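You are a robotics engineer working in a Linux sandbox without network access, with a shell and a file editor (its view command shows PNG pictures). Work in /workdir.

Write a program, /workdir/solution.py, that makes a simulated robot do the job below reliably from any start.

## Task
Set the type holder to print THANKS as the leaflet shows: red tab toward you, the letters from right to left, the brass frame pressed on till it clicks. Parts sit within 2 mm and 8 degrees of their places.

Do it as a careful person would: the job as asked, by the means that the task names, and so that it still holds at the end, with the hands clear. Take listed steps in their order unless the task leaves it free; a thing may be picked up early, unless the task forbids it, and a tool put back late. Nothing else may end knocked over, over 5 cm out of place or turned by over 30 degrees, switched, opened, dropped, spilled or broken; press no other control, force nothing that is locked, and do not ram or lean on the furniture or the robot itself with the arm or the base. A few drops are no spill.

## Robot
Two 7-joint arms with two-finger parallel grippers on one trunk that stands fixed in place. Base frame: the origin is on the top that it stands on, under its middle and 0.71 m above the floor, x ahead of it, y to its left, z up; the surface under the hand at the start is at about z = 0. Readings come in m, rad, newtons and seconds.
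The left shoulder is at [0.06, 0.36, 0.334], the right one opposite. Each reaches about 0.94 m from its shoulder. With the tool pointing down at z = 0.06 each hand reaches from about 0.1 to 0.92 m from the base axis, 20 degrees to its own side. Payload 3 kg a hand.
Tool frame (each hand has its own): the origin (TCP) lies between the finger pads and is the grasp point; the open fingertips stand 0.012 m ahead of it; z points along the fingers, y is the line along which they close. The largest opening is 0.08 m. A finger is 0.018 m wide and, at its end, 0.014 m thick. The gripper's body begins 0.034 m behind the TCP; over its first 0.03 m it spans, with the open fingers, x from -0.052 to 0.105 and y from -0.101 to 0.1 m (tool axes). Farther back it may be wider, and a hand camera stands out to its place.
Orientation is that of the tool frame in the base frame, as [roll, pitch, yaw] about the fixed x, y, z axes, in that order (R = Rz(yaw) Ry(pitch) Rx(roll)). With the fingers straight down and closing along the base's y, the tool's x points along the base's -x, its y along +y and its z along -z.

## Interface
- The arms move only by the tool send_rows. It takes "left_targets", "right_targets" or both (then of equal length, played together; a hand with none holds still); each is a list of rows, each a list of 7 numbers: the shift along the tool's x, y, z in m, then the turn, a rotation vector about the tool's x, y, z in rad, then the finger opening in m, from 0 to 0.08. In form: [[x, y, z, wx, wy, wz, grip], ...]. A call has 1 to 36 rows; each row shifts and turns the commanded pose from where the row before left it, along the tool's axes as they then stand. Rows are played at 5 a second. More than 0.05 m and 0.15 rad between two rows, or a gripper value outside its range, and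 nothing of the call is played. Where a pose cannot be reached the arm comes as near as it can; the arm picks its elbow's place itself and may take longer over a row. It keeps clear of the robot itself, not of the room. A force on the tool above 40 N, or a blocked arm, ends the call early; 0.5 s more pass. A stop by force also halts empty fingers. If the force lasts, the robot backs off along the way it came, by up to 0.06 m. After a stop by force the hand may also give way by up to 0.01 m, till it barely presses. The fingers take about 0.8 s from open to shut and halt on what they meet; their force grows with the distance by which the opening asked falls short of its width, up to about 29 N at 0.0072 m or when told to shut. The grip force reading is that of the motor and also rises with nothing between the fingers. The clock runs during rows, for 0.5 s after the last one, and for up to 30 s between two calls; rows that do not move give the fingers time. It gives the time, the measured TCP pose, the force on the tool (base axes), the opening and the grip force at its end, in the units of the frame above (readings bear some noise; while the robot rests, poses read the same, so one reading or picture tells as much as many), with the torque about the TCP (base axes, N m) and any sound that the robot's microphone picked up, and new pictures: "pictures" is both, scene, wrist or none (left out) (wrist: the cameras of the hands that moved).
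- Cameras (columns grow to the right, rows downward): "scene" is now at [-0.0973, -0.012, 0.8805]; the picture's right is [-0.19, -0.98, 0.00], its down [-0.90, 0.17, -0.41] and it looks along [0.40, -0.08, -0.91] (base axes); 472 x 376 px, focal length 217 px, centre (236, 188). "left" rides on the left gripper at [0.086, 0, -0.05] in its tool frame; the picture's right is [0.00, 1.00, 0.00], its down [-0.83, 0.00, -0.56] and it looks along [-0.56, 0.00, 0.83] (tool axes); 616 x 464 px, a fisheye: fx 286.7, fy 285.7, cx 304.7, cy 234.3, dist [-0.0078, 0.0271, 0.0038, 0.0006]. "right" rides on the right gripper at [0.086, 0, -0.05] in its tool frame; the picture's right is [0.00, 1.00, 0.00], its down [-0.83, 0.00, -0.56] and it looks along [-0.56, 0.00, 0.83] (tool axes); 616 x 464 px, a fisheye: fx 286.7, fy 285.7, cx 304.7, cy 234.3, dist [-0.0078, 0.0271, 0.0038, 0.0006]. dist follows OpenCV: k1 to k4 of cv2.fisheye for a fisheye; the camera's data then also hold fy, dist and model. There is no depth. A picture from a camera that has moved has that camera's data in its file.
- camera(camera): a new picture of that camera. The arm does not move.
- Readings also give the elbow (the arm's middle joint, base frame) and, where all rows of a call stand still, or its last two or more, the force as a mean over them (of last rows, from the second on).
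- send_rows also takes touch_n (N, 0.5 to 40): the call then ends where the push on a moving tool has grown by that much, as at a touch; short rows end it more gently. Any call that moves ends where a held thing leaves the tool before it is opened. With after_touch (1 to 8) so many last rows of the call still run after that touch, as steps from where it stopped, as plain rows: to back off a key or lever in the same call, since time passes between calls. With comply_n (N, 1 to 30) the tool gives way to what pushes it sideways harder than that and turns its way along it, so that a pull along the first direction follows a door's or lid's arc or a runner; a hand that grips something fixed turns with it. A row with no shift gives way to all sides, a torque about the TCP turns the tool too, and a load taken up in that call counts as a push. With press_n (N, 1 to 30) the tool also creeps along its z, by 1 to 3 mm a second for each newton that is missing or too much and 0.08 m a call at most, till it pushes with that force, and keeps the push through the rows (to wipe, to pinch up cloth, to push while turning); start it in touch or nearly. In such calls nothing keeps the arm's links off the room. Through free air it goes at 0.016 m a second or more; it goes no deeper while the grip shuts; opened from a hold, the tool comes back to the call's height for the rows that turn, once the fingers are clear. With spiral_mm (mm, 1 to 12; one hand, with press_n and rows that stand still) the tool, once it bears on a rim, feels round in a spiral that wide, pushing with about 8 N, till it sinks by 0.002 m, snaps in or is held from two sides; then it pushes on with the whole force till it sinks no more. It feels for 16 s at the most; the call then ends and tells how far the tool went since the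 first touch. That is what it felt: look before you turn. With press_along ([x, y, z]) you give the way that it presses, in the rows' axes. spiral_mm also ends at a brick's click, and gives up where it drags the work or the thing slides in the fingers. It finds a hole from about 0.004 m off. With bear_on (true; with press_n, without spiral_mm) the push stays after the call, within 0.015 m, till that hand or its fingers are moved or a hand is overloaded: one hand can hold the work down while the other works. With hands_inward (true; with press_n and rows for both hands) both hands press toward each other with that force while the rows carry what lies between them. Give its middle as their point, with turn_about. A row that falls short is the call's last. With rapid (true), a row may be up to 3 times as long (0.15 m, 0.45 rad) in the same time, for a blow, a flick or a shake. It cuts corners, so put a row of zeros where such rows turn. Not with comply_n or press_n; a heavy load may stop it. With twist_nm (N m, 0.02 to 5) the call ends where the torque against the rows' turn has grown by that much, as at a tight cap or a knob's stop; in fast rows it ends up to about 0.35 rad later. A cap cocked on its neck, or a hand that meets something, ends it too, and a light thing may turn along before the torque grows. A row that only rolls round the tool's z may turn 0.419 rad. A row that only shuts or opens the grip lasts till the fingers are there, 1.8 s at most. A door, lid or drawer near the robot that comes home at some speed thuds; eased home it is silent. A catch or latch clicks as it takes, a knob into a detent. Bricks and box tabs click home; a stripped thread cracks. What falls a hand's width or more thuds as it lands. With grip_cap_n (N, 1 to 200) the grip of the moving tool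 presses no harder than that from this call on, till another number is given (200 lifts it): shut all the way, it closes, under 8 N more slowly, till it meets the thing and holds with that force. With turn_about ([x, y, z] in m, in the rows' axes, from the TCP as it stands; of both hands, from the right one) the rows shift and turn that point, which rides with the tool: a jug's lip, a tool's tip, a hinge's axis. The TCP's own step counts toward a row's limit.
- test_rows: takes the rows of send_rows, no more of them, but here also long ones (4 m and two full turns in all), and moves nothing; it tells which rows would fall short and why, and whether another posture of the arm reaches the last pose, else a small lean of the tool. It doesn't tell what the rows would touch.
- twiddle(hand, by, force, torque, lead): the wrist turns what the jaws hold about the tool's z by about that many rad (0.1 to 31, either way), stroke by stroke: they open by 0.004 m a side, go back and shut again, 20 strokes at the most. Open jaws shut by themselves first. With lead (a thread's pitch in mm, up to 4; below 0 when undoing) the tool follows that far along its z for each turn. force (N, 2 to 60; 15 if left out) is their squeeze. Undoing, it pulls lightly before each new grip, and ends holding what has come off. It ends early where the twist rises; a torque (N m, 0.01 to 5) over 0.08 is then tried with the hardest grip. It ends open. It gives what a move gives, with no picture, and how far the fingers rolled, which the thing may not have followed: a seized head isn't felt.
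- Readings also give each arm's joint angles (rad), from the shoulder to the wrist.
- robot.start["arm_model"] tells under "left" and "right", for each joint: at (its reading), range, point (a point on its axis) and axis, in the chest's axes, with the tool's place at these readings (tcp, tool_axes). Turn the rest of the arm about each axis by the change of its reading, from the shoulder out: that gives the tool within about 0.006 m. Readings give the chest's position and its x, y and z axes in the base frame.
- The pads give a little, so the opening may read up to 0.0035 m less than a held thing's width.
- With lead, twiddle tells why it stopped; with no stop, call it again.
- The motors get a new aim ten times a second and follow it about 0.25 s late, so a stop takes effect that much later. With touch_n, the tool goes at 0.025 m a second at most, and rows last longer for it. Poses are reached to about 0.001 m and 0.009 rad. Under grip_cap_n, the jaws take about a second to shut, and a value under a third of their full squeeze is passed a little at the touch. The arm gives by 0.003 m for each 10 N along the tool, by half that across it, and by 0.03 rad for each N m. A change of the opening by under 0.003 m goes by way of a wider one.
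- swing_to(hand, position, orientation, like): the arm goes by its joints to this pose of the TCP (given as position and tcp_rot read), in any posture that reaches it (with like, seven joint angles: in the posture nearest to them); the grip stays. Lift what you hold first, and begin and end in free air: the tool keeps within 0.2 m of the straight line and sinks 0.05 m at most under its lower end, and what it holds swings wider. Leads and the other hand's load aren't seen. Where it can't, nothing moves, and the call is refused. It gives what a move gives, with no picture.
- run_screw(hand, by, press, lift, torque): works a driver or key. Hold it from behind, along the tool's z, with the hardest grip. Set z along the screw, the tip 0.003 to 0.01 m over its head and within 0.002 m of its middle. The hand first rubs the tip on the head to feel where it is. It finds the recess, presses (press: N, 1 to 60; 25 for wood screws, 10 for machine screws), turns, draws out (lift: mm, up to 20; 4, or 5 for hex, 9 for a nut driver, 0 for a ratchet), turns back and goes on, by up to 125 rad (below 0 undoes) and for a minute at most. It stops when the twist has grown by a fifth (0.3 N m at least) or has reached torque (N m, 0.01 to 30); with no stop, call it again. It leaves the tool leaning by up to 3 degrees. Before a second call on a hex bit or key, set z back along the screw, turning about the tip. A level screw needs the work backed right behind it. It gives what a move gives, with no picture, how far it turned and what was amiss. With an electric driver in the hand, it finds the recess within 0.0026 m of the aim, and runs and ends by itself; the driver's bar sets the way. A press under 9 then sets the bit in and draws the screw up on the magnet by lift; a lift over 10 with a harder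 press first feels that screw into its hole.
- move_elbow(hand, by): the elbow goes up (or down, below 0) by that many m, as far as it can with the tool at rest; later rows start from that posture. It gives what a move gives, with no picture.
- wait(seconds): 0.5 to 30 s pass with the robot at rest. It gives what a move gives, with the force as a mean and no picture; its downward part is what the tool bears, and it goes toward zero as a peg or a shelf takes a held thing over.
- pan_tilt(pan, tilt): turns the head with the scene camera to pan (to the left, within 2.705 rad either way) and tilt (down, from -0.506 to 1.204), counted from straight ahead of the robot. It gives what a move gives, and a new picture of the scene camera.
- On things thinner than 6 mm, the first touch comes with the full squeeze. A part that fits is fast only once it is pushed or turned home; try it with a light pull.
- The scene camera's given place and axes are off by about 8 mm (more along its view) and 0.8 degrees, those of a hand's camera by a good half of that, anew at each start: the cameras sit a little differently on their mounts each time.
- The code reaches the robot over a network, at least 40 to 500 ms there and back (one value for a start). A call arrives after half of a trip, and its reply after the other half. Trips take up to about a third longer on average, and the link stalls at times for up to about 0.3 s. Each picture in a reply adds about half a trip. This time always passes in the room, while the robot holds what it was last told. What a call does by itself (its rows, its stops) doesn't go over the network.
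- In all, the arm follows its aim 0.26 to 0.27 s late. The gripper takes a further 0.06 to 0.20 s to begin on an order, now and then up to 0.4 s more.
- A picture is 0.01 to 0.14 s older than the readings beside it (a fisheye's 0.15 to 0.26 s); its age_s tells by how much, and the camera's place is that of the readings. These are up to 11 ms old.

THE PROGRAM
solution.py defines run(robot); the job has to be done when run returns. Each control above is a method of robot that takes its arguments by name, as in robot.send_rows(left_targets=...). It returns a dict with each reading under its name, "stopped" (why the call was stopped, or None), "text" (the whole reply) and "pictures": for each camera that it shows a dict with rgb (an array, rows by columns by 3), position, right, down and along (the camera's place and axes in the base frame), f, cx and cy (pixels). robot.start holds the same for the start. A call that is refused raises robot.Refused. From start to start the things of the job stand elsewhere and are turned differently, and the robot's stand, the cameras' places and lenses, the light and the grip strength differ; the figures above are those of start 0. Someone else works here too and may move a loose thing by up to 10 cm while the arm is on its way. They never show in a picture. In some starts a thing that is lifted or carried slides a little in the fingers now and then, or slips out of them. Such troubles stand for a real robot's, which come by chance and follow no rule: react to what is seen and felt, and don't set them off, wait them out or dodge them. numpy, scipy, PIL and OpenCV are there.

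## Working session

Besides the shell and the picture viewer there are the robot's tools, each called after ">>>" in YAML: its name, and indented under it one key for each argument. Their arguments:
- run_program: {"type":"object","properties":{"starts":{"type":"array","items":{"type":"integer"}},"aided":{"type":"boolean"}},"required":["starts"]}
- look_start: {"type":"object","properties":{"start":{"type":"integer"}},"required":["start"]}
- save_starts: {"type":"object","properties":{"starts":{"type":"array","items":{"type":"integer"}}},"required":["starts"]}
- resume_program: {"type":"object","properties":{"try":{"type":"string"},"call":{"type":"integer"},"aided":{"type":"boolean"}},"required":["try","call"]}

Start 0 reads:
time_s: 0.0
left_position: [0.5888, 0.0502, 0.2772]
left_tcp_rot: [3.141, 0.0, 3.141]
left_contact_force: [-0.2, 0.3, 0.3]
left_torque: [0.0, 0.0, -0.03]
left_finger_gap: 0.0799
left_finger_force: 0.1
left_joint angles: [0.459, 0.244, 0.077, 1.894, -0.023, 1.004, 0.545]
left_elbow: [0.1969, 0.2876, 0.6173]
right_position: [0.4429, -0.3045, 0.3321]
right_tcp_rot: [3.141, 0.0, 3.141]
right_contact_force: [0.2, 0.5, -0.6]
right_torque: [0.01, -0.03, -0.01]
right_finger_gap: 0.0801
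right_finger_force: 0.1
right_joint angles: [0.066, -0.496, 0.073, 2.567, 0.04, 1.07, 0.112]
right_elbow: [-0.0175, -0.3588, 0.6501]
chest position: [0.0001, 0.0, 0.3341]
chest axes: [[1.0, 0.0, 0.0], [0.0, 1.0, 0.0], [0.0, 0.0, 1.0]]
head pan, tilt: [-0.188, 1.15]
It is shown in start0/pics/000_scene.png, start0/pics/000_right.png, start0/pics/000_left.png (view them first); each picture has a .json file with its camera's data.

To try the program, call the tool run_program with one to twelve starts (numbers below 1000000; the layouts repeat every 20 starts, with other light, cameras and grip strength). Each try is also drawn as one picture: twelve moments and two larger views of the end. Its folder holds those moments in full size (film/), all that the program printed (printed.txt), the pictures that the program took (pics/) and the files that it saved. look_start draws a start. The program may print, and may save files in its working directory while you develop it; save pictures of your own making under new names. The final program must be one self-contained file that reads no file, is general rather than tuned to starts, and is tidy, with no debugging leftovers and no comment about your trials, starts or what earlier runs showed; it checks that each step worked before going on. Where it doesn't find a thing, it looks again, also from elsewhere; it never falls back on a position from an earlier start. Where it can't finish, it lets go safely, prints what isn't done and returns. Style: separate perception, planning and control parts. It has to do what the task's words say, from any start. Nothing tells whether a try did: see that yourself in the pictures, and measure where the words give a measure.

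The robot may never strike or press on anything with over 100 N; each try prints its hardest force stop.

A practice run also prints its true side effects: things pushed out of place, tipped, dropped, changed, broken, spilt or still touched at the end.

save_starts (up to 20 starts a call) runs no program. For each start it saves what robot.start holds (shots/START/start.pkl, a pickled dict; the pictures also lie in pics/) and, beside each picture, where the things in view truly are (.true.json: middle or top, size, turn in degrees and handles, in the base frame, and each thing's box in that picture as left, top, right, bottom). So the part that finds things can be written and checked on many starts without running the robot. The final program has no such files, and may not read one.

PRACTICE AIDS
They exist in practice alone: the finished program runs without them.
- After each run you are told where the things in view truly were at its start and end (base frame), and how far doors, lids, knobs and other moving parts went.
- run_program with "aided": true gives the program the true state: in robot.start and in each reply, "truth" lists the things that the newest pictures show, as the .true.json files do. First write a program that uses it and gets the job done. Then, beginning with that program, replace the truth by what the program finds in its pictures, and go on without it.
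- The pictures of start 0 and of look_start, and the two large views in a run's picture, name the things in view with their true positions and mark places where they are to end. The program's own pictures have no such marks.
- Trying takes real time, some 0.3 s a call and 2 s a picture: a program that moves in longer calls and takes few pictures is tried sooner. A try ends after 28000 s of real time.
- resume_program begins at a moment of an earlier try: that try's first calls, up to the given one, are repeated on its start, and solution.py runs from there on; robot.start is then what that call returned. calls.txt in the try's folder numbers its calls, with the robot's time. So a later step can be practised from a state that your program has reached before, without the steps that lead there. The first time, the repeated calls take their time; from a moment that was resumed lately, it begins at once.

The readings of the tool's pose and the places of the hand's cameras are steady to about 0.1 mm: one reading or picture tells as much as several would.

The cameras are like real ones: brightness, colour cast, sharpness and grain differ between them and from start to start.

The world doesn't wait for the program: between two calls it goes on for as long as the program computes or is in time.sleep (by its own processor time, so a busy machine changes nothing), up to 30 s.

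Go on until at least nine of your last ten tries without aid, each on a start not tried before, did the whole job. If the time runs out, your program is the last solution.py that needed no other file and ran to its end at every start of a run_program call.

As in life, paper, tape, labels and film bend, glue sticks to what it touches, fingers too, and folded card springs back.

```bash
cd /workdir; ls -laR . | head -50; cat start0/pics/*.json; nproc; free -g; python3 -c "import cv2, scipy, numpy; print(cv2.__version__, scipy.__version__, numpy.__version__)"
```

```text
.:
total 16
drwxr-xr-x  4 agent agent 4096 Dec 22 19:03 .
drwxr-xr-x 22 root  root  4096 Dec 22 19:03 ..
drwxr-xr-x  2 agent agent 4096 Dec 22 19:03 pics
drwxr-xr-x  3 agent agent 4096 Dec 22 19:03 start0

./pics:
total 8
drwxr-xr-x 2 agent agent 4096 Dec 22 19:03 .
drwxr-xr-x 4 agent agent 4096 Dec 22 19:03 ..

./start0:
total 12
drwxr-xr-x 3 agent agent 4096 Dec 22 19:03 .
drwxr-xr-x 4 agent agent 4096 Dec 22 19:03 ..
drwxr-xr-x 2 agent agent 4096 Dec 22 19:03 pics

./start0/pics:
total 980
drwxr-xr-x 2 agent agent   4096 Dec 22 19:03 .
drwxr-xr-x 3 agent agent   4096 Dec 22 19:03 ..
-rw-r--r-- 1 agent agent    271 Jan  1  1970 000_left.json
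-rw-r--r-- 1 agent agent 360107 Jan  1  1970 000_left.png
-rw-r--r-- 1 agent agent    271 Jan  1  1970 000_right.json
-rw-r--r-- 1 agent agent 361984 Jan  1  1970 000_right.png
-rw-r--r-- 1 agent agent    199 Jan  1  1970 000_scene.json
-rw-r--r-- 1 agent agent 257734 Jan  1  1970 000_scene.png
{"position": [0.502, 0.0503, 0.3267], "right": [0.0004, 1.0, 0.0002], "down": [0.8267, -0.0005, 0.5627], "along": [0.5627, -0.0001, -0.8267], "f": 286.7, "cx": 304.7, "cy": 234.3, "fy": 285.7, "dist": [-0.0078, 0.0271, 0.0038, 0.0006], "model": "fisheye", "age_s": 0.206}{"position": [0.3573, -0.3042, 0.3827], "right": [0.0001, 1.0, -0.0001], "down": [0.8265, -0.0, 0.5629], "along": [0.5629, -0.0001, -0.8265], "f": 286.7, "cx": 304.7, "cy": 234.3, "fy": 285.7, "dist": [-0.0078, 0.0271, 0.0038, 0.0006], "model": "fisheye", "age_s": 0.249}{"position": [-0.0973, -0.012, 0.8805], "right": [-0.187, -0.9824, 0.0], "down": [-0.8967, 0.1707, -0.4085], "along": [0.4012, -0.0764, -0.9128], "f": 217.2, "cx": 236.0, "cy": 188.0, "age_s": 0.056}2
               total        used        free      shared  buff/cache   available
Mem:               3           0           3           0           0           3
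Swap:              0           0           0
4.12.0 1.16.1 2.3.5
```

View /workdir/start0/pics/000_scene.png

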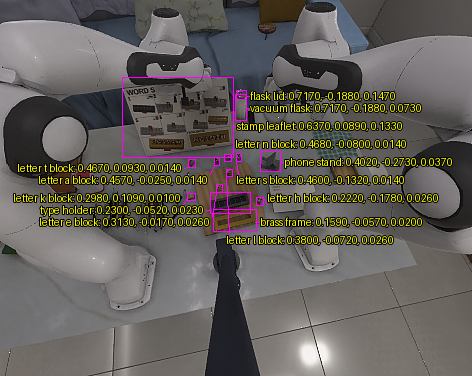

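View /workdir/start0/pics/000_right.png

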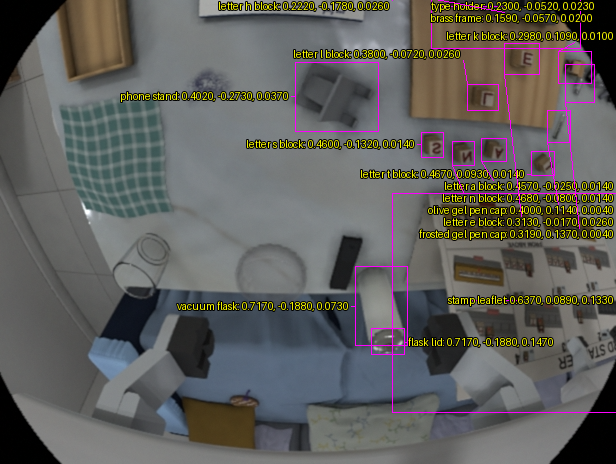

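View /workdir/start0/pics/000_left.png

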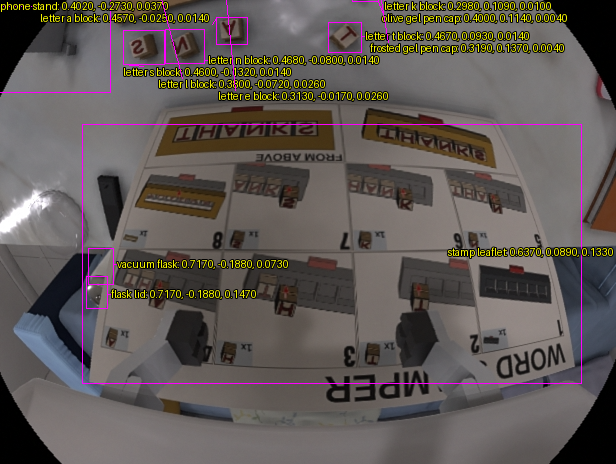

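>>> save_starts:
  starts: [0,1,2,3,4,5,6,7,8,9,10,11,12,13,14,15,16,17,18,19]

```text
shots/0: start.pkl, pics/000_scene.true.json, pics/000_right.true.json, pics/000_left.true.json
shots/1: start.pkl, pics/000_scene.true.json, pics/000_right.true.json, pics/000_left.true.json
shots/2: start.pkl, pics/000_scene.true.json, pics/000_right.true.json, pics/000_left.true.json
shots/3: start.pkl, pics/000_scene.true.json, pics/000_right.true.json, pics/000_left.true.json
shots/4: start.pkl, pics/000_scene.true.json, pics/000_right.true.json, pics/000_left.true.json
shots/5: start.pkl, pics/000_scene.true.json, pics/000_right.true.json, pics/000_left.true.json
shots/6: start.pkl, pics/000_scene.true.json, pics/000_right.true.json, pics/000_left.true.json
shots/7: start.pkl, pics/000_scene.true.json, pics/000_right.true.json, pics/000_left.true.json
shots/8: start.pkl, pics/000_scene.true.json, pics/000_right.true.json, pics/000_left.true.json
shots/9: start.pkl, pics/000_scene.true.json, pics/000_right.true.json, pics/000_left.true.json
shots/10: start.pkl, pics/000_scene.true.json, pics/000_right.true.json, pics/000_left.true.json
shots/11: start.pkl, pics/000_scene.true.json, pics/000_right.true.json, pics/000_left.true.json
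shots/12: start.pkl, pics/000_scene.true.json, pics/000_right.true.json, pics/000_left.true.json
shots/13: start.pkl, pics/000_scene.true.json, pics/000_right.true.json, pics/000_left.true.json
shots/14: start.pkl, pics/000_scene.true.json, pics/000_right.true.json, pics/000_left.true.json
shots/15: start.pkl, pics/000_scene.true.json, pics/000_right.true.json, pics/000_left.true.json
shots/16: start.pkl, pics/000_scene.true.json, pics/000_right.true.json, pics/000_left.true.json
shots/17: start.pkl, pics/000_scene.true.json, pics/000_right.true.json, pics/000_left.true.json
shots/18: start.pkl, pics/000_scene.true.json, pics/000_right.true.json, pics/000_left.true.json
shots/19: start.pkl, pics/000_scene.true.json, pics/000_right.true.json, pics/000_left.true.json
```

>>> look_start:
  start: 1

```text
time_s: 0.0
left_position: [0.5388, 0.2567, 0.3597]
left_tcp_rot: [3.142, 0.0, 3.141]
left_contact_force: [0.3, 0.2, -0.4]
left_torque: [-0.02, -0.02, 0.01]
left_finger_gap: 0.08
left_finger_force: 0.1
left_joint angles: [0.117, -0.194, 0.091, 2.217, 0.019, 1.119, 0.197]
left_elbow: [0.0766, 0.3479, 0.661]
right_position: [0.6453, -0.2599, 0.3528]
right_tcp_rot: [3.142, 0.0, 3.141]
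right_contact_force: [0.6, 0.3, -0.1]
right_torque: [-0.04, 0.0, 0.02]
right_finger_gap: 0.0799
right_finger_force: 0.1
right_joint angles: [0.096, 0.124, 0.077, 1.857, -0.01, 1.161, 0.176]
right_elbow: [0.1795, -0.3421, 0.6391]
chest position: [0.0001, -0.0001, 0.334]
chest axes: [[1.0, 0.0, 0.0], [0.0, 1.0, 0.0], [0.0, 0.0, 1.0]]
head pan, tilt: [0.099, 1.162]
pictures: runs/002_start1/pics/000_scene.png, runs/002_start1/pics/000_right.png, runs/002_start1/pics/000_left.png
```

```bash
cd /workdir; ls -R shots/0 runs; cat shots/0/pics/000_scene.true.json; python3 -c "
import pickle
s=pickle.load(open('shots/0/start.pkl','rb'))
for k,v in s.items():
    if k=='pictures':
        for c,p in v.items(): print(c,{a:(b if a!='rgb' else b.shape) for a,b in p.items()})
    else: print(k,':',v)
"
```

```text
runs:
002_start1

runs/002_start1:
pics

runs/002_start1/pics:
000_left.json
000_left.png
000_right.json
000_right.png
000_scene.json
000_scene.png

shots/0:
pics
start.pkl

shots/0/pics:
000_left.json
000_left.png
000_left.true.json
000_right.json
000_right.png
000_right.true.json
000_scene.json
000_scene.png
000_scene.true.json
{"time_s": 0.0, "things": [{"name": "type holder", "centre": [0.23, -0.052, 0.023], "size": [0.16, 0.058, 0.022], "yaw": -86.0, "tilt": 0, "foot_top_z": [0.012, 0.034], "box": [210, 192, 250, 213]}, {"name": "letter t block", "centre": [0.467, 0.093, 0.014], "size": [0.02, 0.026, 0.028], "yaw": 44.0, "tilt": 0, "foot_top_z": [0.0, 0.028], "box": [188, 159, 195, 167]}, {"name": "letter h block", "centre": [0.222, -0.178, 0.026], "size": [0.02, 0.026, 0.028], "yaw": -130.0, "tilt": 0, "foot_top_z": [0.012, 0.04], "box": [256, 197, 263, 205]}, {"name": "letter a block", "centre": [0.457, -0.025, 0.014], "size": [0.02, 0.026, 0.028], "yaw": -88.0, "tilt":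 0, "foot_top_z": [0.0, 0.028], "box": [214, 157, 219, 165]}, {"name": "letter n block", "centre": [0.468, -0.08, 0.014], "size": [0.02, 0.026, 0.028], "yaw": -73.0, "tilt": 0, "foot_top_z": [0.0, 0.028], "box": [224, 154, 231, 161]}, {"name": "letter k block", "centre": [0.298, 0.109, 0.01], "size": [0.02, 0.026, 0.028], "yaw": 99.0, "tilt": 90, "foot_top_z": [0.0, 0.02], "box": [187, 193, 195, 200]}, {"name": "letter s block", "centre": [0.46, -0.132, 0.014], "size": [0.02, 0.026, 0.028], "yaw": 100.0, "tilt": 0, "foot_top_z": [0.0, 0.028], "box": [236, 153, 241, 161]}, {"name": "brass frame", "centre": [0.159, -0.057, 0.02], "size": [0.166, 0.054, 0.015], "yaw": -86.0, "tilt": 0, "foot_top_z": [0.012, 0.027], "box": [213, 209, 256, 231]}, {"name": "stamp leaflet", "centre": [0.637, 0.089, 0.133], "size": [0.42, 0.193, 0.265], "yaw": -90.0, "tilt": 0, "foot_top_z": [0.0, 0.265], "box": [122, 77, 233, 157]}, {"name": "flask lid", "centre": [0.717, -0.188, 0.147], "size": [0.048, 0.047, 0.018], "yaw": -90.0, "tilt": 0, "foot_top_z": [0.138, 0.156], "box": [236, 90, 246, 99]}, {"name": "phone stand", "centre": [0.402, -0.273, 0.037], "size": [0.085, 0.06, 0.074], "yaw": -114.0, "tilt": 0, "foot_top_z": [0.0, 0.074], "box": [260, 151, 280, 171]}, {"name": "olive gel pen cap", "centre": [0.4, 0.114, 0.004], "size": [0.011, 0.009, 0.044], "yaw": 81.0, "tilt": 90, "foot_top_z": [-0.002, 0.01]}, {"name": "vacuum flask", "centre": [0.717, -0.188, 0.073], "size": [0.055, 0.055, 0.146], "yaw": -90.0, "tilt": 0, "foot_top_z": [0.0, 0.147], "box": [235, 94, 246, 120]}, {"name": "letter l block", "centre": [0.38, -0.072, 0.026], "size": [0.02, 0.026, 0.028], "yaw": -86.0, "tilt": 0, "foot_top_z": [0.012, 0.04], "box": [226, 169, 232, 176]}, {"name": "letter e block", "centre": [0.313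, -0.017, 0.026], "size": [0.02, 0.026, 0.028], "yaw": -86.0, "tilt": 0, "foot_top_z": [0.012, 0.04], "box": [216, 184, 222, 192]}, {"name": "frosted gel pen cap", "centre": [0.319, 0.137, 0.004], "size": [0.012, 0.01, 0.042], "yaw": -102.0, "tilt": 90, "foot_top_z": [-0.003, 0.012]}]}stopped : None
text : time_s: 0.0
left_position: [0.5888, 0.0502, 0.2772]
left_tcp_rot: [3.141, 0.0, 3.141]
left_contact_force: [-0.2, 0.3, 0.3]
left_torque: [0.0, 0.0, -0.03]
left_finger_gap: 0.0799
left_finger_force: 0.1
left_joint angles: [0.459, 0.244, 0.077, 1.894, -0.023, 1.004, 0.545]
left_elbow: [0.1969, 0.2876, 0.6173]
right_position: [0.4429, -0.3045, 0.3321]
right_tcp_rot: [3.141, 0.0, 3.141]
right_contact_force: [0.2, 0.5, -0.6]
right_torque: [0.01, -0.03, -0.01]
right_finger_gap: 0.0801
right_finger_force: 0.1
right_joint angles: [0.066, -0.496, 0.073, 2.567, 0.04, 1.07, 0.112]
right_elbow: [-0.0175, -0.3588, 0.6501]
chest position: [0.0001, 0.0, 0.3341]
chest axes: [[1.0, 0.0, 0.0], [0.0, 1.0, 0.0], [0.0, 0.0, 1.0]]
head pan, tilt: [-0.188, 1.15]
time_s : 0.0
left_position : [0.5888, 0.0502, 0.2772]
left_tcp_rot : [3.141, 0.0, 3.141]
left_contact_force : [-0.2, 0.3, 0.3]
left_torque : [0.0, 0.0, -0.03]
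left_finger_gap : 0.0799
left_finger_force : 0.1
left_joint angles : [0.459, 0.244, 0.077, 1.894, -0.023, 1.004, 0.545]
left_elbow : [0.1969, 0.2876, 0.6173]
right_position : [0.4429, -0.3045, 0.3321]
right_tcp_rot : [3.141, 0.0, 3.141]
right_contact_force : [0.2, 0.5, -0.6]
right_torque : [0.01, -0.03, -0.01]
right_finger_gap : 0.0801
right_finger_force : 0.1
right_joint angles : [0.066, -0.496, 0.073, 2.567, 0.04, 1.07, 0.112]
right_elbow : [-0.0175, -0.3588, 0.6501]
chest position : [0.0001, 0.0, 0.3341]
chest axes : [[1.0, 0.0, 0.0], [0.0, 1.0, 0.0], [0.0, 0.0, 1.0]]
head pan, tilt : [-0.188, 1.15]
scene {'position': array([-0.0973, -0.012 ,  0.8805]), 'right': array([-0.187 , -0.9824,  0.    ]), 'down': array([-0.8967,  0.1707, -0.4085]), 'along': array([ 0.4012, -0.0764, -0.9128]), 'f': 217.2, 'cx': 236.0, 'cy': 188.0, 'age_s': 0.056, 'rgb': (376, 472, 3)}
right {'position': array([ 0.3573, -0.3042,  0.3827]), 'right': array([ 1.e-04,  1.e+00, -1.e-04]), 'down': array([ 0.8265, -0.    ,  0.5629]), 'along': array([ 5.629e-01, -1.000e-04, -8.265e-01]), 'f': 286.7, 'cx': 304.7, 'cy': 234.3, 'fy': 285.7, 'dist': array([-0.0078,  0.0271,  0.0038,  0.0006]), 'model': 'fisheye', 'age_s': 0.249, 'rgb': (464, 616, 3)}
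left {'position': array([0.502 , 0.0503, 0.3267]), 'right': array([4.e-04, 1.e+00, 2.e-04]), 'down': array([ 8.267e-01, -5.000e-04,  5.627e-01]), 'along': array([ 5.627e-01, -1.000e-04, -8.267e-01]), 'f': 286.7, 'cx': 304.7, 'cy': 234.3, 'fy': 285.7, 'dist': array([-0.0078,  0.0271,  0.0038,  0.0006]), 'model': 'fisheye', 'age_s': 0.206, 'rgb': (464, 616, 3)}
arm_model : {'left': {'at': [0.45832, 0.24504, 0.07645, 1.89298, -0.02199, 1.00426, 0.54437], 'range': [[-2.86234, 2.86234], [-1.72788, 1.72788], [-2.86234, 2.86234], [0.10472, 3.03687], [-2.86234, 2.86234], [-0.57596, 3.12414], [-3.64774, 2.07694]], 'point': [[0.06, 0.36, 0.0], [0.06, 0.36, 0.0], [0.1287, 0.3261, 0.3066], [0.1975, 0.2851, 0.2866], [0.5135, 0.096, 0.1502], [0.5135, 0.096, 0.1502], [0.5888, 0.0504, 0.0432]], 'axis': [[0.0, 0.0, -1.0], [0.4425, 0.8968, 0.0], [-0.2176, 0.1073, -0.9701], [0.5076, 0.8614, -0.0185], [-0.7219, 0.4369, 0.5366], [0.5178, 0.8555, 0.0], [-0.0001, 0.0, 1.0]], 'slides': [False, False, False, False, False, False, False], 'tcp': [0.5888, 0.0504, -0.0568], 'tool_axes': [[-1.0, -0.0001, -0.0001], [-0.0001, 1.0, 0.0], [0.0001, 0.0, -1.0]]}, 'right': {'at': [0.06615, -0.49637, 0.07261, 2.56755, 0.03944, 1.06971, 0.111], 'range': [[-2.86234, 2.86234], [-1.72788, 1.72788], [-2.86234, 2.86234], [0.10472, 3.03687], [-2.86234, 2.86234], [-0.57596, 3.12414], [-3.64774, 2.07694]], 'point': [[0.06, -0.36, 0.0], [0.06, -0.36, 0.0], [-0.0902, -0.37, 0.2779], [-0.0184, -0.3592, 0.3171], [0.3554, -0.3142, 0.2049], [0.3554, -0.3142, 0.2049], [0.4428, -0.3045, 0.0979]], 'axis': [[0.0, 0.0, 1.0], [-0.0661, 0.9978, 0.0], [-0.4752, -0.0315, 0.8793], [-0.1296, 0.991, -0.0345], [0.8716, 0.0972, -0.4804], [-0.1109, 0.9938, 0.0], [0.0, 0.0, -1.0]], 'slides': [False, False, False, False, False, False, False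], 'tcp': [0.4428, -0.3045, -0.0021], 'tool_axes': [[-1.0, -0.0001, 0.0], [-0.0001, 1.0, 0.0], [0.0, 0.0, -1.0]]}}
```

View /workdir/runs/002_start1/pics/000_scene.png

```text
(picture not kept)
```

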